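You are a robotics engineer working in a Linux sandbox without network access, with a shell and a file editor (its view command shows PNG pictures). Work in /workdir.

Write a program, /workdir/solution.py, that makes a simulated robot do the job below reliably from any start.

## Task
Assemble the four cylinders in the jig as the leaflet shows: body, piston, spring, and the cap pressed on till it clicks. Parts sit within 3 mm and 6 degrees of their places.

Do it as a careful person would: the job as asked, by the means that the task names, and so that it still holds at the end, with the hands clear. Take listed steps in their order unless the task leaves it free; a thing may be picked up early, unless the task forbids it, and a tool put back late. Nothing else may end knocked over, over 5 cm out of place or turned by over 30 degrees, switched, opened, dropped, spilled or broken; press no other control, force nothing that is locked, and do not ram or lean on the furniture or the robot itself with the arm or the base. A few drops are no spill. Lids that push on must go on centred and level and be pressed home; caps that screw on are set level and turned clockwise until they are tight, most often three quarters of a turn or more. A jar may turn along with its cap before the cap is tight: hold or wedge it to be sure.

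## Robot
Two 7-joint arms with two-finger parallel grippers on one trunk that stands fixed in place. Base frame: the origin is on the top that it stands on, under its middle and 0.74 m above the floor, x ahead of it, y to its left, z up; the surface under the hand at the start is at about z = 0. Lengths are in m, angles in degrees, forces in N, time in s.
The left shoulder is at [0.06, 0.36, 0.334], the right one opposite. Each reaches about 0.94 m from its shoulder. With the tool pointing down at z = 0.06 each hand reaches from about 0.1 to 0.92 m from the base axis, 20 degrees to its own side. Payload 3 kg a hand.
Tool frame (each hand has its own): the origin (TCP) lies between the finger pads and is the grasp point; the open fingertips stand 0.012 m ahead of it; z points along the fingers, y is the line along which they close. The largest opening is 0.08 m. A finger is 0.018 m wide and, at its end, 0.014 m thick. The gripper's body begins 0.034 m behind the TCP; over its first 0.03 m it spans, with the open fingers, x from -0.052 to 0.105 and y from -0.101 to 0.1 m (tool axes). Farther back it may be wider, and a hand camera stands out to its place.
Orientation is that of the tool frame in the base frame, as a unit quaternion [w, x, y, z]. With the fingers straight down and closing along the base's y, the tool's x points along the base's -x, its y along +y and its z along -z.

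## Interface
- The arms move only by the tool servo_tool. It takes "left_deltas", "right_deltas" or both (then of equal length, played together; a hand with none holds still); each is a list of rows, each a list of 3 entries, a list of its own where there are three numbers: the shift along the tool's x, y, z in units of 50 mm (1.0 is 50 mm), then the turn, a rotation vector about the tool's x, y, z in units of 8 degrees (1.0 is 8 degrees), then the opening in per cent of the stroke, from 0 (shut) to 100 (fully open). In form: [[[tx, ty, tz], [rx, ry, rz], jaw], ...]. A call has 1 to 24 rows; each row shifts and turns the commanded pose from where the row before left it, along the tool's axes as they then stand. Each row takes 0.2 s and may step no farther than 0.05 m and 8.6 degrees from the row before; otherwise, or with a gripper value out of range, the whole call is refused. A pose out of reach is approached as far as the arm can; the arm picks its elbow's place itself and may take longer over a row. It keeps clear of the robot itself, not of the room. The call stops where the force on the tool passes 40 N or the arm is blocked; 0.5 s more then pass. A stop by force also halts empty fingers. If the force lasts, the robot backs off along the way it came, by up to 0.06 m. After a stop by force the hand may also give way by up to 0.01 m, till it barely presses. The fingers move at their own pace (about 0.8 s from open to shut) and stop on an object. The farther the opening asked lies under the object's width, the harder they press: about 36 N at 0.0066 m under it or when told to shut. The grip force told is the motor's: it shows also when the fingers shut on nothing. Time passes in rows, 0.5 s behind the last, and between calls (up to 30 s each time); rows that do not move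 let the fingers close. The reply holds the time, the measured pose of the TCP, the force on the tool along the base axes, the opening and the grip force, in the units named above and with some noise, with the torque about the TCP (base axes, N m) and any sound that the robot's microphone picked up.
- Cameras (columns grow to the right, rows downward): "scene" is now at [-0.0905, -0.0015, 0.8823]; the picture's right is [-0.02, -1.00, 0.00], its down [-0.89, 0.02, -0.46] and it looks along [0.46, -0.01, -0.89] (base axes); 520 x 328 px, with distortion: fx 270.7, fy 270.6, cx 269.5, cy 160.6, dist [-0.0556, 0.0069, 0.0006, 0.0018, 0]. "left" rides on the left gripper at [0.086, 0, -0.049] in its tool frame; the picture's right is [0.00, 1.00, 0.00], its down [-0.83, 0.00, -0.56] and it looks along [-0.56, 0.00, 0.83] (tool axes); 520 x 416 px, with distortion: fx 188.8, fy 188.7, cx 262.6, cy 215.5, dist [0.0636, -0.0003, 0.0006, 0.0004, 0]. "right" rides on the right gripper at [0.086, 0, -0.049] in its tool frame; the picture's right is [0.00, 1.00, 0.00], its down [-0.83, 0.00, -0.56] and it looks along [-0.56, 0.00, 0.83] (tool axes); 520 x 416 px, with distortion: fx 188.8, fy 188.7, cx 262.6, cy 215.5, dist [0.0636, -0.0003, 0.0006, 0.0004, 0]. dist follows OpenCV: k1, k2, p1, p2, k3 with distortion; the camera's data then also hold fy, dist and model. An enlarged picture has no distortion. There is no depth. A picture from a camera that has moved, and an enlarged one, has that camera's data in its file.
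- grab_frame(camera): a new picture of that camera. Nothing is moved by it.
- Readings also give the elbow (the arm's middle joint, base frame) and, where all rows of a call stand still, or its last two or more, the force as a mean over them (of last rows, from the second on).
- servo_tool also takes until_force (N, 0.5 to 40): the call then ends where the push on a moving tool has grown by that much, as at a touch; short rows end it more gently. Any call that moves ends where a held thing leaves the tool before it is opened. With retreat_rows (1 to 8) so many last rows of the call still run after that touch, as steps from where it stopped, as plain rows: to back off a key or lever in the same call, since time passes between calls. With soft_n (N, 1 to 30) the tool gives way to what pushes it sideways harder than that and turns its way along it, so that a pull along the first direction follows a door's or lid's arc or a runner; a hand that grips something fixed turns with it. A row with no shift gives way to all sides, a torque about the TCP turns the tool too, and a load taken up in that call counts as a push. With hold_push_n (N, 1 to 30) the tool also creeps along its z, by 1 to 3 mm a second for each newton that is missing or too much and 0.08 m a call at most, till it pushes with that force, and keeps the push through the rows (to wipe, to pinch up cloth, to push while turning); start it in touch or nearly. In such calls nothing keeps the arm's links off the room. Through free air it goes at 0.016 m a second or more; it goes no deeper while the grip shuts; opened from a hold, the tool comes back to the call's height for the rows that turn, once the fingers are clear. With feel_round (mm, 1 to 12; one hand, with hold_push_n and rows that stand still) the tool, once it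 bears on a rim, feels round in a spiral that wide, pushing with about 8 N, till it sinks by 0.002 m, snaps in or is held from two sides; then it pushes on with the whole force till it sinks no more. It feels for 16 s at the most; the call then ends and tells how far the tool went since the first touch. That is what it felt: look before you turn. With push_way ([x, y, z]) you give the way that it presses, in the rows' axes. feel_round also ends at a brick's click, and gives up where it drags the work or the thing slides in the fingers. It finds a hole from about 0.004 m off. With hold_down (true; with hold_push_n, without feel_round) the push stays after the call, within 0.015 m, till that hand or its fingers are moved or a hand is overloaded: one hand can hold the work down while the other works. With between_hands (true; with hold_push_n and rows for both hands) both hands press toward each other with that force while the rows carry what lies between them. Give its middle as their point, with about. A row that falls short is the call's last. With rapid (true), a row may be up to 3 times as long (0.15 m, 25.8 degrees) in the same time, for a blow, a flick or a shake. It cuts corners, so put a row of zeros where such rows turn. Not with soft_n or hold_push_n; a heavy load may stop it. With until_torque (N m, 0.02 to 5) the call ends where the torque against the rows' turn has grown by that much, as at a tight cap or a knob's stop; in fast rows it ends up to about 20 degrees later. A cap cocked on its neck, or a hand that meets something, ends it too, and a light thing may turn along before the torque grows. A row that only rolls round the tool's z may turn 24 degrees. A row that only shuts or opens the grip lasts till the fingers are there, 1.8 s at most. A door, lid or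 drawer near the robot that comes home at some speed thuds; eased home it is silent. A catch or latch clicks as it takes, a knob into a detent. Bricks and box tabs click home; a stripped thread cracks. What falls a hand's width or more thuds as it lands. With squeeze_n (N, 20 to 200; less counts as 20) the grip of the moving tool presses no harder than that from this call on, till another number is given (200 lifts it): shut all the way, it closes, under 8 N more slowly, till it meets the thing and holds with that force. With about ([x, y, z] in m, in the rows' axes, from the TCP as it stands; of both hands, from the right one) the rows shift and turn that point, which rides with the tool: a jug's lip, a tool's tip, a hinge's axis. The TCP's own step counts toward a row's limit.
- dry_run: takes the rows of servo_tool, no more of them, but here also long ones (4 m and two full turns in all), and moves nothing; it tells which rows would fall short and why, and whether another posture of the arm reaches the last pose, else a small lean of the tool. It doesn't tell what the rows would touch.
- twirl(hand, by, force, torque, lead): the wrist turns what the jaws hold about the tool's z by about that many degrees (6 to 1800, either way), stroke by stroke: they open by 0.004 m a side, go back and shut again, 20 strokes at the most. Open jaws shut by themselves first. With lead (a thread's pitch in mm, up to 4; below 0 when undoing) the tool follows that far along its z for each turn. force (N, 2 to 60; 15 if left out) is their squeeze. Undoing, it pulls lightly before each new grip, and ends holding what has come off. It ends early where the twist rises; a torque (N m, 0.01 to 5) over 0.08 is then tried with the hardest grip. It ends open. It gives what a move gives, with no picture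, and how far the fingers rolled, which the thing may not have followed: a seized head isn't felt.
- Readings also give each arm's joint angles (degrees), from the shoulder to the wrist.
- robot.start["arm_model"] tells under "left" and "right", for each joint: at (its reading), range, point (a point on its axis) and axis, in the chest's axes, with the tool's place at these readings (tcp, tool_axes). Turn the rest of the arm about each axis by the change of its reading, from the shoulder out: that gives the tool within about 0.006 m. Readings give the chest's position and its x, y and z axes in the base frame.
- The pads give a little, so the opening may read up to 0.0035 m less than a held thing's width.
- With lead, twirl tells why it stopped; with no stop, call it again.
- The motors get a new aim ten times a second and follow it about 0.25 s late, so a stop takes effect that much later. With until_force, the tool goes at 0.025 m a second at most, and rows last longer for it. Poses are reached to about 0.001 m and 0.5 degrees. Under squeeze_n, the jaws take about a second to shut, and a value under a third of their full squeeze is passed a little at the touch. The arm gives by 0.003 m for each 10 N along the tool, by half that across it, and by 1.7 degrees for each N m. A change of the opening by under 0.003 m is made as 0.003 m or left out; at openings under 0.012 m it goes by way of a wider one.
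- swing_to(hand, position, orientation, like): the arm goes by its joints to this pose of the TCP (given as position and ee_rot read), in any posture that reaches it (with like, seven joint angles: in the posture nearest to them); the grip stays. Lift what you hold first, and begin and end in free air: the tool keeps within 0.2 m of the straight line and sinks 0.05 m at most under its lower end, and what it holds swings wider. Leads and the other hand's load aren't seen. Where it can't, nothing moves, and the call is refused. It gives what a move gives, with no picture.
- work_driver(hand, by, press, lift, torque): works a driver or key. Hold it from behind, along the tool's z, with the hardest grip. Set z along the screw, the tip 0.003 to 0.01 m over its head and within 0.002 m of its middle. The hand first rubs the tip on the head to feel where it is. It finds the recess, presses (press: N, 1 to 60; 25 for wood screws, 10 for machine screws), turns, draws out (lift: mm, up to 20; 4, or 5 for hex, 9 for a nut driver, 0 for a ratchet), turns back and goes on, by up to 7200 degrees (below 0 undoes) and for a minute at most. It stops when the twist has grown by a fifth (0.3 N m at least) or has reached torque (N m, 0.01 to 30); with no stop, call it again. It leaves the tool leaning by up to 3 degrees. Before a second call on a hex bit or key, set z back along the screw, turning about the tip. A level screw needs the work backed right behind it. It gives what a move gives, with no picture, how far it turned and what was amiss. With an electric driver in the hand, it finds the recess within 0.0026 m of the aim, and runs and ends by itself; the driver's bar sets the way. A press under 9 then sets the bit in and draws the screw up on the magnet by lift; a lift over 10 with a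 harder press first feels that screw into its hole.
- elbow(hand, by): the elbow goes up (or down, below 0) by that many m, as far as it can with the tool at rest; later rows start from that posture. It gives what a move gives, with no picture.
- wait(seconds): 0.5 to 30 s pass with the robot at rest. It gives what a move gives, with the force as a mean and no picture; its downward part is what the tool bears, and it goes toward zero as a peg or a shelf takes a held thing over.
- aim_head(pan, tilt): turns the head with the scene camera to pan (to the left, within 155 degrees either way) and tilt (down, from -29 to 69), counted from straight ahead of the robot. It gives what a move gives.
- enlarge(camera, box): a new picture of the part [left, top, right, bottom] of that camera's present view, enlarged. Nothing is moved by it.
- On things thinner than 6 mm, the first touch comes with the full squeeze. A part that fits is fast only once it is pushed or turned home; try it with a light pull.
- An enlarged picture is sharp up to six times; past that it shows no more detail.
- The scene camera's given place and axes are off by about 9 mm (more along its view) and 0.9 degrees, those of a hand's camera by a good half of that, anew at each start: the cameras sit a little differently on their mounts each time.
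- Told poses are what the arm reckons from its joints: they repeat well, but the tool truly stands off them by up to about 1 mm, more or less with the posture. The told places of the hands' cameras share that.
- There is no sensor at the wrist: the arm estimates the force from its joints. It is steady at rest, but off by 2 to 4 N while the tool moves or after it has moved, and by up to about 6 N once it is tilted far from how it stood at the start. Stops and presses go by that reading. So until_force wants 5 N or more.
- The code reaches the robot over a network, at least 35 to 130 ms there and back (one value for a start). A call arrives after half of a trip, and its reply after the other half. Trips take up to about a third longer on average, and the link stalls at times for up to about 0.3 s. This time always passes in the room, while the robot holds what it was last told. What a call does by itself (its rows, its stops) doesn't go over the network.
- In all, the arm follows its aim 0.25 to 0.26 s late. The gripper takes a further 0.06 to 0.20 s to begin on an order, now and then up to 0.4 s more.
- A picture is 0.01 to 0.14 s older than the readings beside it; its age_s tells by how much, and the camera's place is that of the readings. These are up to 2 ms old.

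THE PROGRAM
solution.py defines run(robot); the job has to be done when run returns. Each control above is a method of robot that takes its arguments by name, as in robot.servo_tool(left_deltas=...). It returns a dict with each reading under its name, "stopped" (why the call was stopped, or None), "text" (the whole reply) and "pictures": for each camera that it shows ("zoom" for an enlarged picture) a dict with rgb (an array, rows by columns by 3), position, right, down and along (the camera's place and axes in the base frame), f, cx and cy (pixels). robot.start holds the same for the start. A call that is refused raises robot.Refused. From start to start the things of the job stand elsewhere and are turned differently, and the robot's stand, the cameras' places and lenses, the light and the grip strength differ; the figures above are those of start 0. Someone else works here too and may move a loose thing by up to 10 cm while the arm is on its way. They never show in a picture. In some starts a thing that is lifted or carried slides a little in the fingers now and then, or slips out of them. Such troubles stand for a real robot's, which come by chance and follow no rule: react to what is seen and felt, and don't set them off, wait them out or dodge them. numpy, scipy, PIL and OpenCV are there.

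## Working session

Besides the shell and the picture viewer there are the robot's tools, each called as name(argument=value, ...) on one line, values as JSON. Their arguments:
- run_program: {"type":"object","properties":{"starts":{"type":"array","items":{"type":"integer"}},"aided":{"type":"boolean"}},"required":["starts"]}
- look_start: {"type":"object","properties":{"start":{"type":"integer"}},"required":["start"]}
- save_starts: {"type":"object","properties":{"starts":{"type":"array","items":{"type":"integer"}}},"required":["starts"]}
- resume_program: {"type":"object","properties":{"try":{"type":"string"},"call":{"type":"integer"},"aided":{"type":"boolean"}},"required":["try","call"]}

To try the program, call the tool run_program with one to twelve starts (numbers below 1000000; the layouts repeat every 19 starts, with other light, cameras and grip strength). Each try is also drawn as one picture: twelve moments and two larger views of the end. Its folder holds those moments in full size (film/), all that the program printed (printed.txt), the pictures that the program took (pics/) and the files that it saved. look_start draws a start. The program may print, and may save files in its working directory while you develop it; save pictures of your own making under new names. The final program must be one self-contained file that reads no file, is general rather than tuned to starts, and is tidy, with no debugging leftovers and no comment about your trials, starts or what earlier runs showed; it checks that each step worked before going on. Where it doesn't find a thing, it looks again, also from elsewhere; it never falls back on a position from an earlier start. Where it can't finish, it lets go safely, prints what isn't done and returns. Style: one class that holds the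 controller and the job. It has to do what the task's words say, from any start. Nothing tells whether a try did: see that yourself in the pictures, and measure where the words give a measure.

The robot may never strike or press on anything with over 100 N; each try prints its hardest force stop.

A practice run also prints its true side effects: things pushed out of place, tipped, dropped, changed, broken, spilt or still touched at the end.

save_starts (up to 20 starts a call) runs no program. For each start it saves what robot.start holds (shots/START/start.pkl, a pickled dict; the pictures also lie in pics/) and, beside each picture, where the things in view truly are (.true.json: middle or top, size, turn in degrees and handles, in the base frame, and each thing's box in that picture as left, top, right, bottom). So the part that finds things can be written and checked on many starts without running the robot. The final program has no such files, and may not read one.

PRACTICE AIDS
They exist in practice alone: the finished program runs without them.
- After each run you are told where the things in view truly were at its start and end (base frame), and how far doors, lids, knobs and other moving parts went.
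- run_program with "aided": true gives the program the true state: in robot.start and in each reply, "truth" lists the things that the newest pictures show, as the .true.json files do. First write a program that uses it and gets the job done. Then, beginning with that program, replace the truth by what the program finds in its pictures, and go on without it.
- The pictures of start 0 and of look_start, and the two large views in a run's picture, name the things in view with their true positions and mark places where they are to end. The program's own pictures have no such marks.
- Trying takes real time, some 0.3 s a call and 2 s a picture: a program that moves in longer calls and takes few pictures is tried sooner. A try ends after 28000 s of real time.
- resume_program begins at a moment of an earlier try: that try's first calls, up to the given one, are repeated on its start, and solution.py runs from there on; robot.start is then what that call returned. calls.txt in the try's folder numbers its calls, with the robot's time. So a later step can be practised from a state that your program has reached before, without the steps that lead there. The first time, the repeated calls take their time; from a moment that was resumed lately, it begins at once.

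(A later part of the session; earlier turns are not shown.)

```bash
cd /workdir && sed -n 1000,1480p solution.py
```

```text
class Assembler:
    """Holds the controller for both arms and the job."""

    def __init__(self, robot):
        self.robot = robot
        self.state = robot.start
        self.jaw = {hand: 100.0 for hand in HANDS}
        self.mount = {camera: np.zeros(6) for camera in HANDS + ("scene",)}
        self.jig = {}
        self.held = dict.fromkeys(HANDS)
        self.bumps, self.chance = {hand: [] for hand in HANDS}, np.random.default_rng(0)
        self.hand_skin = np.vstack([box_skin(low, high, 0.008) for low, high in HAND_BOXES])
        self.link_skin = 0.07 * unit(box_skin(-np.ones(3), np.ones(3), 0.4))
        self.bench = self.heights = np.full(MAP_SHAPE, 0.18, np.float32)
        self.tiles, self.stock, self.parts, self.doubted, self.failed_grasps = [], [], [], [], []
        self.last_seen, self.search_stands = None, list(SEARCH_STANDS)
        self.seats, self.wanted, self.stacks = [], [], []
        self.clicked, self.pressed = set(), set()
        self.seat_cost = functools.cache(self.seat_cost)
        self.lens = {camera: make_view(robot.start["pictures"][camera]) for camera in self.mount}
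        self.arm = {}
        for hand in HANDS:
            model, chest = robot.start["arm_model"][hand], np.array(robot.start["chest position"])
            self.arm[hand] = SimpleNamespace(
                at=np.radians(model["at"]), range=np.radians(model["range"]), axes=unit(np.array(model["axis"])),
                points=np.array(model["point"]) + chest, tcp=np.array(model["tcp"]) + chest,
                tool=Rotation.from_matrix(np.array(model["tool_axes"]).T).as_matrix())

    # ---------------------------------------------------------------- kinematics

    def pose(self, hand):
        w, x, y, z = self.state[f"{hand}_ee_rot"]
        return np.array(self.state[f"{hand}_position"], float), Rotation.from_quat([x, y, z, w]).as_matrix()

    def joints(self, hand):
        return np.radians(self.state[f"{hand}_joint angles"])

    def shoulder(self, hand):
        return self.arm[hand].points[0]

    def outward(self, hand, point):
        """The level vector from a hand's shoulder to a point."""
        return (np.asarray(point) - self.shoulder(hand)) * [1, 1, 0]

    def chain(self, hand, joints):
        """The tool's place and axes, and each joint's point and axis, at these joint angles."""
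        arm = self.arm[hand]
        turn, shift, points, axes = np.eye(3), np.zeros(3), [], []
        for point, axis, angle in zip(arm.points, arm.axes, joints - arm.at):
            points.append(turn @ point + shift)
            axes.append(turn @ axis)
            step = turned(axes[-1] * angle)
            turn, shift = step @ turn, step @ (shift - points[-1]) + points[-1]
        return turn @ arm.tcp + shift, turn @ arm.tool, np.array(points), np.array(axes)

    def overrun(self, hand, joints, room):
        low, high = self.arm[hand].range.T
        return joints - np.clip(joints, low + room, high - room)

    def solve(self, hand, place, axes, joints):
        """The joint angles nearest to the given ones for a tool pose, or None."""
        for _ in range(20):
            tcp, tool, points, spins = self.chain(hand, joints)
            error = np.r_[place - tcp, 0.3 * tool @ turn_between(tool, axes)]
            if np.linalg.norm(error) < 5e-4:
                return joints
            slope = np.vstack([np.cross(spins, tcp - points).T, 0.3 * spins.T])
            joints = joints + np.linalg.solve(slope.T @ slope + 2e-5 * np.eye(7), slope.T @ error)
        return None

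    def strain(self, hand, joints):
        """How awkward postures are: near joint ends, with the elbow swung out or the wrist flipped."""
        over = self.overrun(hand, joints, JOINT_ROOM) / JOINT_ROOM
        strain = 4 * np.sum(over ** 2, -1) + 1.5 * joints[..., 2] ** 2 + 0.2 * joints[..., 4] ** 2
        return np.where(self.overrun(hand, joints, JOINT_LEAST_ROOM).any(-1), np.inf, strain)

    def postures(self, hand, place, axes):
        """The easiest posture of each kind for a tool pose, as (strain, joints), from a scan of the last joint."""
        tcp, _, points, spins = self.chain(hand, np.zeros(7))
        upper, fore, wrist_to_tcp = points[3] - points[0], points[4] - points[3], tcp - points[4]
        signs = np.round(spins.sum(1))
        q7 = np.tile(np.arange(*self.arm[hand].range[6], 0.03), 2) * signs[6]
        sixth = Rotation.from_matrix(axes) * Rotation.from_euler("z", -q7[:, None])
        back = sixth.inv().apply(points[0] - place + sixth.apply(wrist_to_tcp))
        bend = (np.sum(back ** 2, 1) - upper @ upper - fore @ fore) / (2 * np.linalg.norm(upper) * np.linalg.norm(fore))
        q4 = np.arctan2(upper[0], upper[2]) - np.arctan2(fore[0], fore[2]) + np.arccos(np.clip(bend, -1, 1))
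        fourth_back = -Rotation.from_euler("y", -q4[:, None]).apply(upper) - fore
        sine = -back[:, 1] / fourth_back[:, 0]
        q5 = np.arcsin(np.clip(sine, -1, 1))
        q5 = np.where(np.arange(len(q5)) < len(q5) // 2, q5, wrapped(np.pi - q5))
        q6 = wrapped(np.arctan2(fourth_back[:, 0] * np.cos(q5), fourth_back[:, 2]) - np.arctan2(back[:, 0], back[:, 2]))
        third = (sixth * Rotation.from_euler("YZY", -np.c_[q6, q5, q4])).as_matrix()
        q3 = np.arctan(-third[:, 2, 1] / (third[:, 2, 0] + 1e-12))
        second = third @ Rotation.from_euler("z", -q3[:, None]).as_matrix()
        q1, q2 = np.arctan2(-second[:, 0, 1], second[:, 1, 1]), np.arctan2(-second[:, 2, 0], second[:, 2, 2])
        joints = np.c_[q1, q2, q3, q4, q5, q6, q7] * signs
        strain = np.where((abs(bend) < 0.97) & (abs(sine) < 1), self.strain(hand, joints), np.inf)
        kinds = np.digitize(joints[:, 4], np.radians([-70, 70]))
        best = [np.argmin(np.where(kinds == kind, strain, np.inf)) for kind in np.unique(kinds[np.isfinite(strain)])]
        return [(float(strain[k]), joints[k]) for k in sorted(best, key=lambda k: strain[k])]

    def follow(self, hand, joints, poses, room=0.7 * JOINT_LEAST_ROOM):
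        """The postures along straight tool moves through these poses, or None where a joint runs out."""
        start, path = self.chain(hand, joints)[:2], [joints]
        allowed = abs(self.overrun(hand, joints, room))
        for end in poses:
            for place, axes in between(start, end, 0.04, 15):
                joints = self.solve(hand, place, axes, joints)
                if joints is None or (abs(self.overrun(hand, joints, room)) > allowed).any():
                    return None
                path.append(joints)
            start = end
        return path

    def easiest(self, options, like=None):
        """Poses, given as (cost, hand, place, axes), each with a posture, in the order of cost and strain together."""
        order = itertools.count()
        queue = sorted((cost, next(order), hand, place, axes, None) for cost, hand, place, axes in options)
        while queue:
            cost, _, hand, place, axes, joints = heapq.heappop(queue)
            if joints is not None:
                yield hand, place, axes, joints
                continue
            for strain, joints in self.postures(hand, place, axes):
                change = abs(joints - (self.joints(hand) if like is None else like))
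                total = cost + strain + 0.1 * change.max() + 0.3 * change[4]
                heapq.heappush(queue, (total, next(order), hand, place, axes, joints))

    # ---------------------------------------------------------------- motion

    def trail(self, hand, poses, step):
        """The tool's pose and all the steps from there through these poses."""
        trail = [self.pose(hand)]
        for end in poses:
            trail += between(trail[-1], end, step, 8)
        return trail

    def rows(self, hand, poses, step):
        """The rows for servo_tool that lead through these poses."""
        rows = []
        for (last, last_axes), (place, axes) in itertools.pairwise(self.trail(hand, poses, step)):
            shift, turn = (place - last) @ last_axes, np.degrees(turn_between(last_axes, axes))
            rows.append([(shift / 0.05).tolist(), (turn / 8).tolist(), self.jaw[hand]])
        return rows

    def take_reply(self, hand, reply):
        """Keeps a move's readings, any click and where a held part has got to; tells whether it ran to its end."""
        was_holding, self.state = self.holds(hand), reply
        if re.search("heard.*(snap|click)", reply["text"]):
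            self.clicked |= {k for k, seat in enumerate(self.seats) if len(self.stacks[k]) >= 3
                             and np.linalg.norm((seat.place - self.pose(hand)[0])[:2]) < 0.02}
        if was_holding:
            self.last_seen = self.pose(hand)[0]
        return not reply["stopped"] and not re.search("out of reach|leant", reply["text"])

    def servo(self, hand, rows, **options):
        """Plays rows; tells whether they all ran."""
        return all(self.take_reply(hand, self.robot.servo_tool(**{f"{hand}_deltas": rows[first:first + 24]}, **options))
                   for first in range(0, len(rows), 24))

    def glide(self, hand, place, axes=None, step=0.03, **options):
        axes = self.pose(hand)[1] if axes is None else axes
        return self.servo(hand, self.rows(hand, [(np.asarray(place, float), axes)], step), **options)

    def swing(self, hand, place, axes, joints, splits=2):
        """Goes to a posture by the joints, in two halves if the whole is refused; tells whether it got there."""
        x, y, z, w = Rotation.from_matrix(axes).as_quat()
        try:
            reply = self.robot.swing_to(hand=hand, position=[float(v) for v in place], orientation=[w, x, y, z],
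                                        like=np.degrees(joints).tolist())
            return self.take_reply(hand, reply)
        except self.robot.Refused:
            self.state, halfway = dict(self.state, stopped=None), (self.joints(hand) + joints) / 2
        halves = [(*self.chain(hand, halfway)[:2], halfway), (place, axes, joints)]
        return splits > 0 and all(self.swing(hand, *half, splits - 1) for half in halves)

    def stay(self, hand, **options):
        return self.servo(hand, [[[0, 0, 0], [0, 0, 0], self.jaw[hand]]] * 3, **options)

    def set_jaw(self, hand, opening, **options):
        self.jaw[hand] = float(np.clip(opening / STROKE, 0, 1) * 100)
        self.stay(hand, **options)

    # ---------------------------------------------------------------- travel

    def tool_room(self, place, axes, skin):
        """How far points of the tool stay over the things on the bench and off the arms' feet."""
        points = place + skin @ axes.T
        room = np.min(points[:, 2] - self.heights[map_cells(points)])
        low = points[points[:, 2] < 0.45, :2]
        for hand in HANDS:
            room = min(room, 2 * (np.linalg.norm(low - self.shoulder(hand)[:2], axis=1).min(initial=1) - FOOT_RADIUS))
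        return room

    def arm_room(self, hand, joints):
        """How far the elbow, forearm and wrist stay off the bench, the walls and the other arm's foot."""
        points, spins = self.chain(hand, joints)[2:]
        elbow, wrist = points[3], points[4]
        middles = np.array([elbow - 0.05 * spins[3], elbow + 0.05 * spins[3], (elbow + wrist) / 2,
                            wrist - 0.08 * spins[5], wrist, wrist + 0.08 * spins[5], points[6]])
        skin = (middles[:, None] + self.link_skin).reshape(-1, 3)
        foot = self.shoulder(other_hand(hand))[:2]
        return min(np.min(skin[:, 2] - self.heights[map_cells(skin)]),
                   np.linalg.norm(skin[:, :2] - foot, axis=1).min() - FOOT_RADIUS)

    def rooms(self, hand, path):
        """The room of the tool with its load, and of the arm, at each posture; none where the arm has met something."""
        load = [skin_of(self.held[hand])[::7]] if self.held[hand] else []
        skin = np.vstack([self.hand_skin, finger_skin(self.state[f"{hand}_opening"])] + load)
        for joints in path:
            bumped = any(abs(joints - bump).max() < 0.15 for bump in self.bumps[hand])
            yield self.tool_room(*self.chain(hand, joints)[:2], skin), self.arm_room(hand, joints) - bumped

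    def is_clear(self, hand, path, margin):
        return all(tool > margin and arm > 0 for tool, arm in self.rooms(hand, path))

    def gate(self, hand, place, height, radius):
        """A place raised to a height; with a radius, also drawn in to easy reach and kept so far off the arms' feet."""
        outward = self.outward(hand, place)
        place = place - unit(outward) * max(np.linalg.norm(outward) - EASY_REACH, 0) * (radius > 0)
        outward = min((self.outward(arm, place) for arm in HANDS), key=np.linalg.norm)
        return place + UP * max(height - place[2], 0) + unit(outward) * max(radius - np.linalg.norm(outward), 0)

    def lane(self, hand, joints, height, radius, strict=True):
        """Poses that lead from a posture up and out to its gate, and the posture there; None if there is no way."""
        place, axes = self.chain(hand, joints)[:2]
        radii = np.unique(np.maximum(radius, (0, 0.28, 0.32, 0.37, 0.42)))
        for radius, knee in itertools.product(radii, (0.045, 0.02, 0.0)):
            poses = [(self.gate(hand, place, min(height, place[2] + knee), 0), axes),
                     (self.gate(hand, place, height, radius), axes)]
            path = self.follow(hand, joints, poses, 0.7 * JOINT_LEAST_ROOM * strict)
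            if path and (not strict or self.is_clear(hand, path[1:], 0.0) and self.strain(hand, path[-1]) < 4):
                return poses, path[-1]
        return None

    def route(self, hand, now, joints):
        """A clear way between two postures: poses to leave by, the posture to swing to (or None), poses to end by."""
        goal, drift = self.chain(hand, joints)[:2], 0.2 if joints is PARKED else 0.6

        def suits(poses, margin):
            path = self.follow(hand, now, poses)
            fits = path and self.strain(hand, path[-1]) < self.strain(hand, joints) + 0.5
            return fits and abs(path[-1] - joints).max() < drift and self.is_clear(hand, path[1:-1], margin)

        if abs(now - joints).max() < 1.3 and suits([goal], 0.008):
            return [goal], None, []
        for height, radius in ((0.11, 0), (0.15, 0), (0.15, 0.26), (0.22, 0.26), (0.3, 0.32), (0.36, 0.37)):
            out = self.lane(hand, now, height, radius) or self.lane(hand, now, height, radius, strict=False)
            back = self.lane(hand, joints, height, radius)
            if out is None or back is None:
                continue
            sweep = np.linspace(out[1], back[1], 2 + int(abs(back[1] - out[1]).max() / 0.12))
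            if not self.is_clear(hand, sweep[1:-1], 0.015):
                continue
            across, ending = [self.chain(hand, step)[:2] for step in sweep[1:-1]], back[0][::-1] + [goal]
            if abs(back[1] - out[1]).max() < 1.8 and suits(out[0] + across + ending, 0.0):
                return out[0] + across + ending, None, []
            if height > 0.12:
                return out[0], back[1], ending
        return None

    def take_route(self, hand, place, axes, joints):
        """Follows a clear way to a pose, if there is one; tells whether the arm got there in about that posture."""
        route = self.route(hand, self.joints(hand), joints)
        if route is not None:
            leaving, posture, ending = route
            (ending or leaving)[-1] = (place, axes)
            if self.run_through(hand, leaving) and ending and self.swing_through(hand, *ending[0], posture):
                self.run_through(hand, ending)
        return np.linalg.norm(self.pose(hand)[0] - place) < 0.004 and abs(self.joints(hand) - joints).max() < 0.8

    def travel(self, hand, place, axes, joints):
        """Takes the tool to a pose in that posture, over what stands between; at need by way of the parked posture."""
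        bumps = len(self.bumps[hand])
        for direct in (True, True, False):
            if not direct and (self.is_parked(hand) or not self.route(hand, PARKED, joints) or not self.withdraw(hand)):
                break
            if self.take_route(hand, place, axes, joints):
                return True
            if len(self.bumps[hand]) > bumps:
                break
        return False

    def has_bumped(self, hand):
        """Whether the last move met something; that posture is shunned from then on."""
        bumped = re.search("blocked|passed its limit", str(self.state["stopped"]))
        if bumped:
            self.bumps[hand].append(self.joints(hand))
        return bool(bumped)

    def run_through(self, hand, poses):
        """Follows poses; an arm that meets something goes a little way back as it came."""
        trail = self.trail(hand, poses, 0.04)
        if self.servo(hand, self.rows(hand, poses, 0.04)):
            return True
        if self.has_bumped(hand):
            place, axes = self.pose(hand)
            nearest = np.argmin([np.linalg.norm(np.r_[place - step_place, 0.3 * turn_between(axes, step_axes)])
                                 for step_place, step_axes in trail])
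            self.servo(hand, self.rows(hand, trail[max(nearest - 3, 0):max(nearest, 1)][::-1], 0.03))
        return False

    def swing_through(self, hand, place, axes, joints):
        """Swings to a posture; an arm that meets something swings back."""
        start = (*self.pose(hand), self.joints(hand))
        if self.swing(hand, place, axes, joints):
            return True
        if self.has_bumped(hand):
            self.swing(hand, *start)
        return False

    def ease_off(self, hand):
        """Gets a little out of a tight spot: straight up while low, else by the small swing that leaves most room."""
        (place, axes), now = self.pose(hand), self.joints(hand)
        if place[2] < 0.25 and self.run_through(hand, [(place + UP * 0.05, axes)]):
            return
        ways = unit(self.chance.normal(size=(150, 7)) + 2 * unit(PARKED - now))
        ends = [joints for joints in now + 0.45 * ways if not self.overrun(hand, joints, 0.02).any()]
        merits = [np.minimum(list(self.rooms(hand, np.linspace(now, joints, 4)[1:])), 0.03).sum()
                  + 0.1 * min(self.chain(hand, joints)[0][2], 0.4) - 0.02 * np.linalg.norm(joints - PARKED)
                  for joints in ends]
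        for k in np.argsort(merits)[-1:]:
            self.swing_through(hand, *self.chain(hand, ends[k])[:2], ends[k])

    def withdraw(self, hand):
        """Raises an arm over its own foot, out of the other's way and the head camera's; tells whether it is there."""
        for _ in range(10):
            if self.is_parked(hand) or self.take_route(hand, *self.chain(hand, PARKED)[:2], PARKED):
                return True
            self.ease_off(hand)
        return False

    def clear_ones(self, options, margin, like=None):
        return (choice for choice in self.easiest(options, like) if self.is_clear(choice[0], [choice[3]], margin))

    def go_to_best(self, options, margin=0.01, like=None):
        """Goes to the easiest of some poses that is clear."""
        return any(self.travel(*choice) for choice in itertools.islice(self.clear_ones(options, margin, like), 5))

    def is_parked(self, hand):
        return abs(self.joints(hand) - PARKED).max() < 0.3

    def park(self, hand):
        if not self.withdraw(hand):
            raise RuntimeError(f"the {hand} arm could not be raised out of the way")

    def take_turn(self, hand):
        self.park(other_hand(hand))

    # ---------------------------------------------------------------- cameras

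    def frame(self, camera):
        self.lens[camera] = make_view(self.robot.grab_frame(camera=camera)["pictures"][camera], self.mount[camera])
        return self.lens[camera]

    def lens_at(self, hand, place, axes):
        """The model of a hand's camera with the tool at this pose."""
        lens = SimpleNamespace(**vars(self.lens[hand]))
        lens.told_place, lens.told_axes = place + axes @ CAMERA_ON_TOOL, axes @ CAMERA_AXES
        return remount(lens, self.mount[hand])

    def enlarge(self, hand, points):
        """An enlarged picture of these points from where the hand is."""
        box = box_around(self.lens_at(hand, *self.pose(hand)), points)
        reply = self.robot.enlarge(camera=hand, box=[int(round(v)) for v in box])
        return make_view(reply["pictures"]["zoom"], self.mount[hand])

    def look_down(self, hand, point, height, yaw, like=None, upward=UP):
        """Brings a hand's camera over a point, straight or aslant, as nearly as the arm and the things around allow."""
        outward = azimuth(self.outward(hand, point))
        slants = [np.zeros(3), 0.8 * heading(outward)]
        slants += [slant * heading(outward + way) for slant in (0.2, 0.45) for way in range(0, 360, 90)]
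        turns, options = (0, -45, 45, -100, 100, 180), []
        for turn, tilt, slant, more in itertools.product(turns, (8, 22, 36), slants, (0, 0.05, 0.11)):
            axes, eye = tool_axes(yaw + turn, tilt), point + (upward + slant) * (height + more)
            place, sight = eye - axes @ CAMERA_ON_TOOL, np.linspace(point + UP * 0.04, eye, 30)
            column, row = project(self.lens_at(hand, place, axes), point) / self.lens[hand].rgb.shape[1::-1]
            hidden = np.mean(sight[:, 2] < self.bench[map_cells(sight)] - 0.015)
            if 0.17 < row < 0.6:
                cost = abs(turn) / 60 + tilt / 60 + 5 * np.linalg.norm(slant) + 8 * more + abs(column - 0.5)
                options.append((cost + 12 * hidden, hand, place, axes))
        return self.go_to_best(options, 0.015, like)

    def find_jig(self):
        """The jig's rough pose by the head camera; the head turns if the jig isn't in view."""
        turns = np.radians(np.arange(-30, 31, 3))
        for pan in (None, 0, -25, 25):
            if pan is not None:
                self.state = self.robot.aim_head(pan=pan, tilt=60)
            score, jig = match_strip(self.frame("scene"), (0.1, -0.5), (0.6, 0.5), turns, 0.003)
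            if score > 0.12:
                return jig
        raise RuntimeError("the jig was not found")

    def calibrate(self, hand, rough):
        """Finds a hand camera's true mount, and the jig as that arm reckons, from views of the label strip."""
        side, views = 1 if hand == "right" else -1, []
        for farther in (0, 0.04, 0.08):
            for roll, tilt, distance, shift in CALIBRATION_STANDS:
                aim = on_jig(rough, [shift[0], side * shift[1], 0])
                outward = self.outward(hand, aim)
                lean = turned(np.cross(UP, unit(outward)) * np.clip((0.36 - np.linalg.norm(outward)) * 4, 0, 0.6))
                axes = lean @ tool_axes(azimuth(outward) + side * roll, tilt)
                place = aim - (distance + farther) * axes[:, 2]
                if self.go_to_best([(20 * more, hand, place - more * axes[:, 2], axes) for more in (0, 0.03)]):
                    views.append(self.frame(hand))
            fit = fit_mount(views, rough)
            if fit is not None:
                self.mount[hand], self.jig[hand] = fit
                return [remount(view, self.mount[hand]) for view in views]
        raise RuntimeError(f"the {hand} hand's camera could not be calibrated on the jig's label strip")

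    # ---------------------------------------------------------------- finding the parts

    def update_map(self, more=()):
        self.heights = with_things(self.bench, [*self.known(), *more])

    def scan(self, hand, spots, height=0.35):
        """Enlarged views of squares of the bench, each with the whole picture from the same stand."""
        self.take_turn(hand)
        self.set_jaw(hand, STROKE)
        tiles = []
        for spot in spots:
            if self.look_down(hand, spot, height, 0):
                tiles.append(self.tile(hand, spot, 0.34 * height))
                tiles[-1].whole = self.frame(hand)
        return tiles

    def tile(self, hand, spot, reach):
        """An enlarged view of a square of the bench, with the stand from which it is taken."""
        tile = self.enlarge(hand, spot + box_skin((-reach, -reach, 0), np.array([reach, reach, 0.01]), 1))
        tile.spot, tile.reach, tile.stand = spot, reach, (hand, *self.pose(hand), self.joints(hand))
        return tile

    def scan_half(self, hand, shift=(0.0, 0.0), height=0.35):
        """Scans that side of the station on which an arm stands."""
        side = 1 if hand == "left" else -1
        spots = [on_jig(self.jig[hand], [ahead + shift[0], side * (aside + shift[1]), -STRIP_HEIGHT])
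                 for k, aside in enumerate((0.06, 0.19, 0.32, 0.44)) for ahead in (-0.07, 0.08, 0.23)[::(-1) ** k]]
        return self.scan(hand, spots, height)

    def survey(self):
        """Finds the jig, calibrates both hand cameras on it, maps the bench and lists the parts."""
        for hand in HANDS:
            self.park(hand)
        rough = self.find_jig()
        self.heights = fenced(guessed_heights(rough), rough)
        self.bench = np.zeros(MAP_SHAPE, np.float32)
        tiles, hues, labels = [], [], []
        for hand in HANDS:
            self.take_turn(hand)
            labels += self.calibrate(hand, rough)
            half = self.scan_half(hand)
            hues += [bench_hue([tile.whole for tile in half], self.jig[hand])] * len(half)
            tiles += half
        jig = np.mean([self.jig[hand] for hand in HANDS], 0)
        self.bench = fenced(survey_heights([tile.whole for tile in tiles], hues), jig)
        for label in label_middles():
            colour = colour_at(labels, on_jig(jig, [label]))
            piston = "silver piston" if colour == "black" else "black piston"
            self.wanted.append([f"{colour} body", piston, "spring", "cap"])
            self.seats.append(make_thing("seat", on_jig(jig, label + [SEAT_BEHIND_STRIP, 0, 0])))
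            self.stacks.append([])
        for name in PARTS:
            self.note_parts(tiles, name)
        self.bench = with_stock(self.bench, self.parts + self.seats)
        self.tiles, self.stock = tiles, list(self.parts)

    def missing(self, name):
        """How many parts of a kind are neither in the jig nor known on the bench."""
        return sum(self.wanted, []).count(name) - sum(thing.name == name for thing in self.known())

    def known(self):
        return self.parts + sum(self.stacks, [])

    def is_new(self, thing):
        """Whether a sighting is of no known part, and not one that close looks have failed to bear out."""
        doubts = sum(other.name == thing.name and gap(thing, other) < 0.008 for other in self.doubted)
        alike = [other for other in self.known() if other.colour == thing.colour or thing.name == "spring"]
```

```bash
cd /workdir && sed -n 1480,1940p solution.py
```

```text
        alike = [other for other in self.known() if other.colour == thing.colour or thing.name == "spring"]
        return doubts < 3 and all(gap(thing, other) > 0.009 for other in alike)

    def is_open(self, thing):
        """Whether a part could stand here, with what is known to stand about."""
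        low = ndimage.minimum(self.bench[map_cells(middle_of(thing) + 0.015 * spokes(UP, heading(0), 8))]) < 0.06
        free = all(gap(thing, other) > 0.4 * (thing.width + other.width) + 0.004 for other in self.known())
        return low and free and thing.place[0] > 0.05 and self.is_new(thing)

    def floor_at(self, point):
        """The height of the bench, or of the tray, the jig or the fitted body, under a point."""
        for body in (stack[0] for stack in self.stacks if stack):
            if np.linalg.norm((body.place - point)[:2]) < body.width / 2:
                return body.place[2] + body.height
        if over_plate(self.jig["left"], point):
            return STRIP_HEIGHT
        return min(self.bench[map_cells(point + 0.006 * spokes(UP, heading(0), 8))].min(), TRAY_FLOOR)

    def note(self, thing):
        """Lists a part; a spring, whose height the views don't tell, is set on what is under it."""
        if thing.name == "spring":
            thing.place += UP * (self.floor_at(middle_of(thing)) - lowest(thing))
        self.parts.append(thing)
        self.update_map()

    def note_parts(self, tiles, name):
        """Lists the missing parts of a kind that these views show standing; springs may also lie."""
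        for tilt in (0, 90) if name == "spring" else [0]:
            if self.missing(name) > 0:
                for _, thing in find_parts(tiles, name, tilt, self.is_open)[:self.missing(name)]:
                    self.note(thing)

    def examine(self, hand, name, point):
        """Lists a part if close views show one near a point, however it stands or lies there."""
        yaw, around = azimuth(self.outward(hand, point)), point + 0.048 * CUBE * [1, 1, 0.4]
        if name == "spring":
            guess = make_thing(name, np.append(point[:2], self.floor_at(point)))
            thing, = self.measure(hand, [guess], 0.018, yaw, least=STRAY_SCORE) or [None]
        else:
            sides = [UP] + [UP + 0.55 * heading(yaw + way) for way in (-100, 0, 100)]
            views = [self.enlarge(hand, around) for up in sides if self.look_down(hand, point, 0.15, yaw, upward=up)]
            highest = np.clip(self.heights[map_cells(point + 0.02 * spokes(UP, heading(0), 8))].max(), 0.016, 0.06)
            thing = views and fit_fallen(views, name, point, np.arange(0.002, highest + 0.004, 0.007))
        if thing and self.is_new(thing):
            self.note(thing)

    def search_lost(self, name, point):
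        """Looks for one missing part: at what has changed since the survey, nearest first, and last on the seats."""
        missing, tiles, examined = self.missing(name), list(self.tiles), []
        stock = [thing for thing in self.stock if thing.name == name]
        while tiles and 0 < missing == self.missing(name):
            costs = [np.linalg.norm(tile.spot - point) + 0.07 * self.is_parked(tile.stand[0]) for tile in tiles]
            earlier = tiles.pop(np.argmin(costs))
            hand = earlier.stand[0]
            self.take_turn(hand)
            self.set_jaw(hand, STROKE)
            if self.travel(*earlier.stand):
                tile = self.tile(hand, earlier.spot, earlier.reach)
                for spot in fresh_spots(tile, earlier, name, self.known(), stock)[:3]:
                    looks = sum(np.linalg.norm(spot - other) < 0.02 for other in examined)
                    if self.missing(name) == missing and looks < 2:
                        examined.append(spot)
                        self.examine(hand, name, spot)
        for seat in sorted(self.seats, key=lambda seat: np.linalg.norm(seat.place - point)):
            if 0 < missing == self.missing(name):
                self.examine(hand, name, seat.place + UP * 0.02)

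    def search_all(self):
        """Looks for missing parts all over the station, from other stands than before."""
        shift, height = self.search_stands.pop(0)
        for hand in HANDS:
            if any(self.missing(name) > 0 for name in PARTS):
                tiles = self.scan_half(hand, shift, height)
                for name in PARTS:
                    self.note_parts(tiles, name)

    def measure(self, hand, things, reach, yaw, like=None, least=CLOSE_SCORE):
        """Things as they stand now, from a close view straight down; None if they aren't seen within reach."""
        first = things[0]
        if not self.look_down(hand, middle_of(first), 0.16, yaw, like):
            return None
        view = self.enlarge(hand, middle_of(first) + (0.025 + reach) * CUBE * [1, 1, 0.3])
        if first.name != "spring":
            return fit_rigid(view, things, reach)
        seen = [spring for score, spring in springs_seen(view, first, reach) if score > least and self.is_new(spring)]
        return seen[:1] or None

    # ---------------------------------------------------------------- handling

    def crowding(self, place, axes, fingers, maps):
        """A cost for how far the fingers reach into what these maps show, and how near the hand comes to anything."""
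        points, room = place + fingers @ axes.T, self.tool_room(place, axes, self.hand_skin)
        into = np.clip([heights[map_cells(points)] - points[:, 2] for heights in maps], 0, 0.02)
        return 20 * np.tanh(np.sum(25 * into.max(1) + 150 * into.mean(1))) + 400 * max(0.006 - room, 0)

    def plan(self, options, opening=None, taken=None, most_strain=np.inf):
        """The best of some poses (cost, hand, place, axes) low over the bench, as (hand, place, axes, joints), or None.

        The fingers have the given opening, or else the one for the part that is to be taken.
        Where a grasp has failed before, they keep farther off the things around.
        """
        def fingers(place, axes):
            if not taken:
                return finger_skin(opening)
            handle = handle_at(taken, place)
            return finger_skin(handle.width + 0.002, opening_for(handle, place, axes))

        approach, maps = APPROACH if taken else 0.0, [self.heights]
        if taken and any(np.linalg.norm(failed[1] - middle_of(taken)) < 0.04 for failed in self.failed_grasps):
            maps.append(cv2.dilate(self.heights, np.ones((5, 5))))
        options = [(cost + self.crowding(place, axes, fingers(place, axes), maps) + 0.6 * self.is_parked(hand),
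                    hand, place, axes) for cost, hand, place, axes in options]
        for hand, place, axes, joints in itertools.islice(self.easiest(options), 200):
            if self.strain(hand, joints) < most_strain and self.arm_room(hand, joints) > 0:
                hover = self.hover_over(hand, place - approach * axes[:, 2], axes, joints)
                if hover and self.route(hand, PARKED, hover[2]):
                    return hand, place, axes, joints
        return None

    def hover_over(self, hand, place, axes, joints):
        """The lowest clear pose over this one from which there is a way up, as (place, axes, joints), or None."""
        for rise in (0.02, 0.035, 0.05, 0.07, 0.1, 0.14):
            path = self.follow(hand, joints, [(place + UP * rise, axes)])
            if path and self.is_clear(hand, path[-1:], 0.01) and self.lane(hand, path[-1], 0.15, 0):
                return place + UP * rise, axes, path[-1]
        return None

    def come_over(self, hand, place, axes, joints):
        hover = self.hover_over(hand, place, axes, joints)
        return hover is not None and self.travel(hand, *hover)

    def lower(self, hand, place, axes, stretch):
        """Goes down to a pose, feeling its way over the last stretch; returns by how much it stayed above."""
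        near = place + stretch
        if self.pose(hand)[0][2] < near[2] or self.glide(hand, near, axes, step=0.005, until_force=10):
            self.glide(hand, place, axes, step=0.00125, until_force=6)
        return self.pose(hand)[0][2] - place[2]

    def rise(self, hand, by):
        self.glide(hand, self.pose(hand)[0] + UP * by, step=0.012)

    def holds(self, hand):
        """Whether the fingers' opening bears out that the hand has its part, and nothing else along with it."""
        held, opening = self.held[hand], self.state[f"{hand}_opening"]
        return held is not None and held.width - 0.004 < opening < span_of(held) + 0.0003

    def let_go(self, hand):
        self.set_jaw(hand, self.state[f"{hand}_opening"] + 0.012)
        self.held[hand] = None

    def seat_cost(self, hand, seat, tilt):
        """How awkward it is for a hand to work over a seat at this tilt; at worst it sets the part down again."""
        options = [(0, hand, self.seats[seat].place + UP * 0.04, tool_axes(yaw, tilt)) for yaw in range(0, 360, 30)]
        choice = self.plan(options, PRESS_OPENING, most_strain=MOST_STRAIN - 0.5)
        return REGRASP_COST if choice is None else self.strain(hand, choice[3])

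    def plan_grasp(self, thing, seat, hands):
        """The grasp that suits both the part's place and its seat, or None; one like those that failed comes last."""
        options = []
        for (cost, place, axes, held), hand in itertools.product(itertools.chain(*map(grasps, handles(thing))), hands):
            cost += self.seat_cost(hand, seat, round(righting_tilt(held))) if can_fit(held) else REGRASP_COST
            for failed_hand, failed_place, failed_axes, _ in self.failed_grasps:
                apart, twisted = np.linalg.norm(place - failed_place), 3 - np.trace(axes.T @ failed_axes)
                cost += failed_hand == hand and apart < 0.035
                cost += (3 + 6 * np.exp(-twisted / 0.1)) * np.exp(-(apart / 0.012) ** 2)
            options.append((cost, hand, place, axes))
        return self.plan(options, taken=thing)

    def pick(self, thing, seat):
        """Tries to take a part up, after a close look at it; returns the hand that tried.

        A part that was swept into the grasp may have tipped on the way, so it is only moved into the open.
        """
        self.parts, self.last_seen = [other for other in self.parts if other is not thing], thing.place
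        self.update_map()
        choice = self.plan_grasp(thing, seat, HANDS)
        if choice is None:
            self.doubted.append(thing)
            return min(HANDS, key=self.is_parked)
        hand, _, axes, joints = choice
        self.update_map([thing])
        self.take_turn(hand)
        seen = self.measure(hand, [thing], 0.018, azimuth(-axes[:, 0]), joints)
        self.update_map()
        exact = seen and self.plan_grasp(seen[0], seat, [hand])
        if exact:
            handle = handle_at(seen[0], exact[1])
            self.grip(handle, *exact)
            if self.holds(hand) and sweep_of(handle, *exact[1:3]) > 0.007:
                self.put_down(hand)
        else:
            self.doubted.append(thing)
        if not self.holds(hand):
            self.failed_grasps.append(exact or choice)
            self.update_map([thing])
        return hand

    def grip(self, thing, hand, place, axes, joints):
        """Shuts the fingers on a part, if they get down beside it, and lifts it."""
        approach = -APPROACH * axes[:, 2]
        self.set_jaw(hand, opening_for(thing, place, axes))
        if not self.come_over(hand, place + approach, axes, joints):
            return
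        short = self.lower(hand, place, axes, approach)
        if self.state["stopped"]:
            self.rise(hand, 0.001)
        if short < 0.007:
            held = self.held[hand] = as_held(thing, *self.pose(hand))
            held.place[1] -= grip_point(held)[1]
            self.set_jaw(hand, 0, squeeze_n=30)
            if not self.holds(hand):
                self.let_go(hand)
        raised = self.pose(hand)[0] + UP * 0.014
        self.servo(hand, self.rows(hand, [(raised, axes), (raised - 0.025 * axes[:, 2], axes)], 0.01))

    def passing_poses(self, giver):
        """Pairs of clear poses in which the hands face each other, a part's top toward the one that is to take it."""
        taker, held = other_hand(giver), self.held[giver]
        top = unit(self.shoulder(taker) - self.shoulder(giver))
        turns = [axes_from(top, across) @ axes_from(held.axis, [0, 1, 0]).T for across in spokes(top, UP, 12)]
        options = [(10 * spot[2], giver, spot - axes @ held.place, axes) for spot in PASSING_SPOTS for axes in turns]
        for giving in self.clear_ones(options, 0.06):
            place = grip_point(carried(held, *giving[1:3])) + PASSING_ROOM * top
            crosswise = [(0, taker, place, axes_from(-top, way * giving[2][:, 0])) for way in (1, -1)]
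            for taking in self.clear_ones(crosswise, 0.06):
                if self.strain(taker, taking[3]) < MOST_STRAIN and self.route(taker, self.joints(taker), taking[3]):
                    yield giving, taking

    def pass_over(self, giver):
        """Turns a part over by passing it to the other hand; returns the hand that then has it."""
        taker, pairs = other_hand(giver), itertools.islice(self.passing_poses(giver), 5)
        taking = next((taking for giving, taking in pairs if self.travel(*giving)), None)
        if taking is None or not self.holds(giver):
            return giver
        thing, keeper = carried(self.held[giver], *self.pose(giver)), giver
        self.set_jaw(taker, thing.width + 2 * JAW_ROOM)
        if self.travel(*taking):
            meeting = grip_point(thing) + 0.006 * thing.axis
            if (self.glide(taker, meeting + 0.03 * thing.axis, step=0.015)
                    and self.glide(taker, meeting, step=0.005, until_force=10)):
                self.held[taker] = in_tool(thing, *self.pose(taker))
                self.set_jaw(taker, 0, squeeze_n=30)
            keeper = taker if self.holds(taker) else giver
            self.let_go(other_hand(keeper))
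            place, axes = self.pose(other_hand(keeper))
            self.glide(other_hand(keeper), place - PASSING_ROOM * axes[:, 2], step=0.015)
        self.take_turn(keeper)
        return keeper

    def bare_spots(self, hand):
        """Roomy spots of bare bench around the jig, in good reach of both arms: (cost, spot), best first."""
        room = ndimage.distance_transform_edt(self.heights < 0.001)[::8, ::8].ravel() * MAP_CELL
        spots = map_places()[::8, ::8].reshape(-1, 3)
        costs = 5 * np.linalg.norm(spots - self.pose(hand)[0], axis=1) - 80 * np.minimum(room, 0.05)
        costs += 20 * (room < 0.025) + 9 * (abs(spots[:, 0] - self.jig[hand][0] - 0.095) > 0.165)
        for arm in HANDS:
            costs += 15 * np.maximum(abs(np.linalg.norm(self.outward(arm, spots), axis=1) - 0.56) - 0.18, 0)
        return [(costs[k] - costs.min(), spots[k]) for k in np.argsort(costs)[:120:2]]

    def put_down(self, hand):
        """Sets the held part on bare bench, as nearly upright as can be; a touch too early rules a spot out.

        One that stays toppled is laid a new way each time, so that the next grasp has another chance.
        """
        held, tilt = self.held[hand], righting_tilt(self.held[hand])
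        height = max(setting_height(held, tilt) - 0.001, lowest_tcp(tilt))
        liked = heading(self.chance.uniform(0, 360)) * 4 * (lean_left(held) > 45)
        for allowed in (0.005, 0.01, 0.02, 0.04):
            options = [(cost - liked @ heading(yaw), hand, spot + UP * height, tool_axes(yaw, tilt))
                       for cost, spot in self.bare_spots(hand) for yaw in range(0, 360, 30)]
            choice = self.plan(options, held.width + JAW_ROOM)
            if choice and self.come_over(*choice):
                if self.lower(*choice[:3], UP * 0.012) < allowed or not self.holds(hand):
                    break
                self.heights = with_things(self.heights, [carried(held, *self.pose(hand))])
                self.rise(hand, 0.05)
        else:
            raise RuntimeError(f"there is no room to set a {held.name} down")
        self.update_map([carried(held, *self.pose(hand))])
        self.let_go(hand)
        self.rise(hand, 0.04)

    # ---------------------------------------------------------------- fitting

    def rigid_stack(self, seat):
        """What shows a clean outline on a seat."""
        return self.stacks[seat][3:] or self.stacks[seat][:2] or [self.seats[seat]]

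    def locate_seat(self, hand, seat, axes, joints):
        """Measures a seat with what stands on it, as this hand reckons; tells whether it was seen."""
        for turn in (0, 90):
            seen = self.measure(hand, self.rigid_stack(seat), 0.006, azimuth(-axes[:, 0]) + turn, joints)
            if seen is not None:
                for thing in [self.seats[seat]] + self.stacks[seat]:
                    thing.place[:2] = seen[0].place[:2]
                return True
        return False

    def line_up(self, hand, seat):
        """Looks how the held part now sits in the fingers; returns where over the seat its foot has to go.

        Across the fingers the part and the seat are taken from one picture, so that the camera's errors cancel.
        """
        place, axes = self.pose(hand)
        thing, below, across = carried(self.held[hand], place, axes), self.rigid_stack(seat), axes[:, 1]
        view = self.enlarge(hand, np.vstack([middle_of(thing) + 0.027 * CUBE, below[0].place + 0.027 * CUBE]))
        fitted = fit_held(view, thing, place, across)
        view.screens = [fitted or thing]
        seen = refine([view], below, np.c_[[across, np.cross(across, UP)], np.zeros((2, 3))])
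        if fitted is None or scorer([view], seen, 0.0004)()[0] < 0.35:
            return self.seats[seat].place
        self.held[hand] = in_tool(fitted, place, axes)
        return self.seats[seat].place + across * (across @ (seen[0].place - below[0].place))

    def upright_over(self, hand, spot, height, axes):
        """The tool pose, nearest to these axes, that holds its part upright with the foot at a height over a spot."""
        held = self.held[hand]
        axes = turned(np.cross(axes @ held.axis, UP)) @ axes
        return np.append(spot[:2], height) - axes @ held.place, axes

    def insert(self, hand, seat):
        """Lowers the held part into its place on a seat; tells whether it went in."""
        held, (entry, home, _) = self.held[hand], STEPS[len(self.stacks[seat])]
        poses = [self.upright_over(hand, self.seats[seat].place, home + 0.002, tool_axes(yaw, righting_tilt(held)))
                 for yaw in range(0, 360, 15)]
        choice = self.plan([(0, hand, *pose) for pose in poses], held.width + JAW_ROOM, most_strain=MOST_STRAIN)
        if choice is None:
            return False
        axes, joints = choice[2:]
        if not self.locate_seat(hand, seat, axes, joints) or not self.holds(hand):
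            return False
        if not self.come_over(hand, *self.upright_over(hand, self.seats[seat].place, entry - 0.015, axes), joints):
            return False
        depth, enough = home - 0.002 * (held.name != "spring"), (entry - home) / 2 + 0.0015
        for offset in [np.zeros(3), *0.0015 * spokes(UP, np.cross(axes[:, 1], UP), 6)[[0, 3, 1, 4, 2, 5]]]:
            if not self.holds(hand):
                return False
            place, axes = self.upright_over(hand, self.line_up(hand, seat) + offset, depth, axes)
            self.glide(hand, np.append(place[:2], self.pose(hand)[0][2]), axes)
            short = self.lower(hand, place, axes, UP * (entry - home + 0.006))
            if short > enough and "body" in held.name and self.holds(hand):
                self.stay(hand, hold_push_n=10, feel_round=4, push_way=(-UP @ axes).tolist())
            if self.pose(hand)[0][2] - place[2] < enough:
                return self.holds(hand)
            self.rise(hand, 0.008)
        self.rise(hand, 0.03)
        return False

    def confirm(self, hand, seat):
        """Counts a seat's next part as fitted if the hand, which is over the seat, sees it in its place."""
        stack = self.stacks[seat]
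        name, (_, home, score) = self.wanted[seat][len(stack)], STEPS[len(stack)]
        thing = make_thing(name, np.append(self.seats[seat].place[:2], SPRING_AT_REST if name == "spring" else home))
        self.update_map([thing])
        (place, axes), region = self.pose(hand), middle_of(thing) + 0.033 * CUBE
        for turn in (0, 60, -60):
            there = not turn or self.go_to_best([(0, hand, place, turned(UP * np.radians(turn)) @ axes)])
            if there and presence(self.enlarge(hand, region), thing, stack[:2]) > score:
                stack.append(thing)
                return

    def leave_on(self, hand, seat):
        self.let_go(hand)
        self.rise(hand, 0.04)
        self.confirm(hand, seat)

    def search_seats(self, hand, name, point):
        """Looks whether a part that was lost near a seat has fallen into its place."""
        self.set_jaw(hand, STROKE)
        for seat in np.argsort([np.linalg.norm((seat.place - point)[:2]) for seat in self.seats]):
            place, due = self.seats[seat].place, self.wanted[seat][len(self.stacks[seat]):][:1]
            if self.missing(name) > 0 and due == [name] and np.linalg.norm((place - point)[:2]) < 0.1:
                if self.go_to_best([(0, hand, place + UP * 0.086, tool_axes(yaw)) for yaw in range(0, 360, 30)]):
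                    self.confirm(hand, seat)

    def press(self, seat):
        """Presses a cap on with the fingertips on both sides of the rod, gently at first, till it clicks."""
        cap, above = self.stacks[seat][-1], UP * (self.stacks[seat][-1].height + 0.025)
        options = [(0, hand, cap.place + above, tool_axes(yaw)) for hand in HANDS for yaw in range(0, 360, 15)]
        choice = self.plan(options, PRESS_OPENING)
        if choice is None:
            return
        hand, _, axes, joints = choice
        self.take_turn(hand)
        self.set_jaw(hand, PRESS_OPENING)
        if not self.locate_seat(hand, seat, axes, joints) or not self.come_over(hand, cap.place + above, axes, joints):
            return
        if self.lower(hand, cap.place + above - UP * 0.016, axes, UP * 0.007) < 0.008:
            for _ in range(10):
                if self.state[f"{hand}_ft_force"][2] > (20 if seat in self.clicked else 31):
                    break
                self.glide(hand, self.pose(hand)[0] - UP * 0.0015)
            self.pressed |= self.clicked & {seat}
        self.rise(hand, 0.04)

    # ---------------------------------------------------------------- the job

    def rank(self, thing, seat):
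        """The order in which parts are taken: what has fallen on the jig, then what stands, the nearest first."""
        return not over_plate(self.jig["left"], middle_of(thing)), not stands(thing), gap(thing, self.seats[seat])

    def add_part(self, seat):
        """One try at fetching the next part for a seat and fitting it."""
        name = self.wanted[seat][len(self.stacks[seat])]
        if self.search_stands and not any(thing.name == name for thing in self.parts):
            self.search_all()
            self.search_lost(name, self.seats[seat].place)
        choices = [thing for thing in self.parts if thing.name == name]
        if not choices:
            return
        missing = self.missing(name)
        hand = self.pick(min(choices, key=lambda thing: self.rank(thing, seat)), seat)
        if self.holds(hand) and is_reversed(self.held[hand]):
            hand = self.pass_over(hand)
        if self.holds(hand) and can_fit(self.held[hand]) and self.insert(hand, seat):
            self.leave_on(hand, seat)
        elif self.holds(hand):
            self.put_down(hand)
        if self.missing(name) > missing:
            self.held[hand] = None
            self.search_seats(hand, name, self.last_seen)
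            self.search_lost(name, self.last_seen)

    def assemble(self):
        """All bodies, then all pistons, all springs and all caps, each cap pressed home at once."""
        for step, seat in itertools.product(range(4), range(4)):
            for _ in range(TRIES_PER_STEP):
                if len(self.stacks[seat]) == step:
                    self.add_part(seat)
                if len(self.stacks[seat]) == 4 and seat not in self.pressed:
                    self.press(seat)

    def finish(self):
        """Sets down what is still held, raises both arms and tells what is not done."""
        for hand in HANDS:
            try:
                if self.holds(hand):
                    self.put_down(hand)
                self.park(hand)
            except Exception as trouble:
                print(f"While clearing away: {trouble}.")
        if not self.stacks:
            print("Not done: no cylinder is assembled.")
        for seat, stack in enumerate(self.stacks):
            if seat not in self.pressed:
                lacking = ", ".join(self.wanted[seat][len(stack):]) or "its cap's click"
                print(f"Not done: cylinder {seat + 1} from the left lacks {lacking}.")

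    def work(self):
        try:
            self.survey()
            self.assemble()
        except Exception as trouble:
            print(f"Stopped: {trouble}.")
        self.finish()


def run(robot):
    Assembler(robot).work()
```

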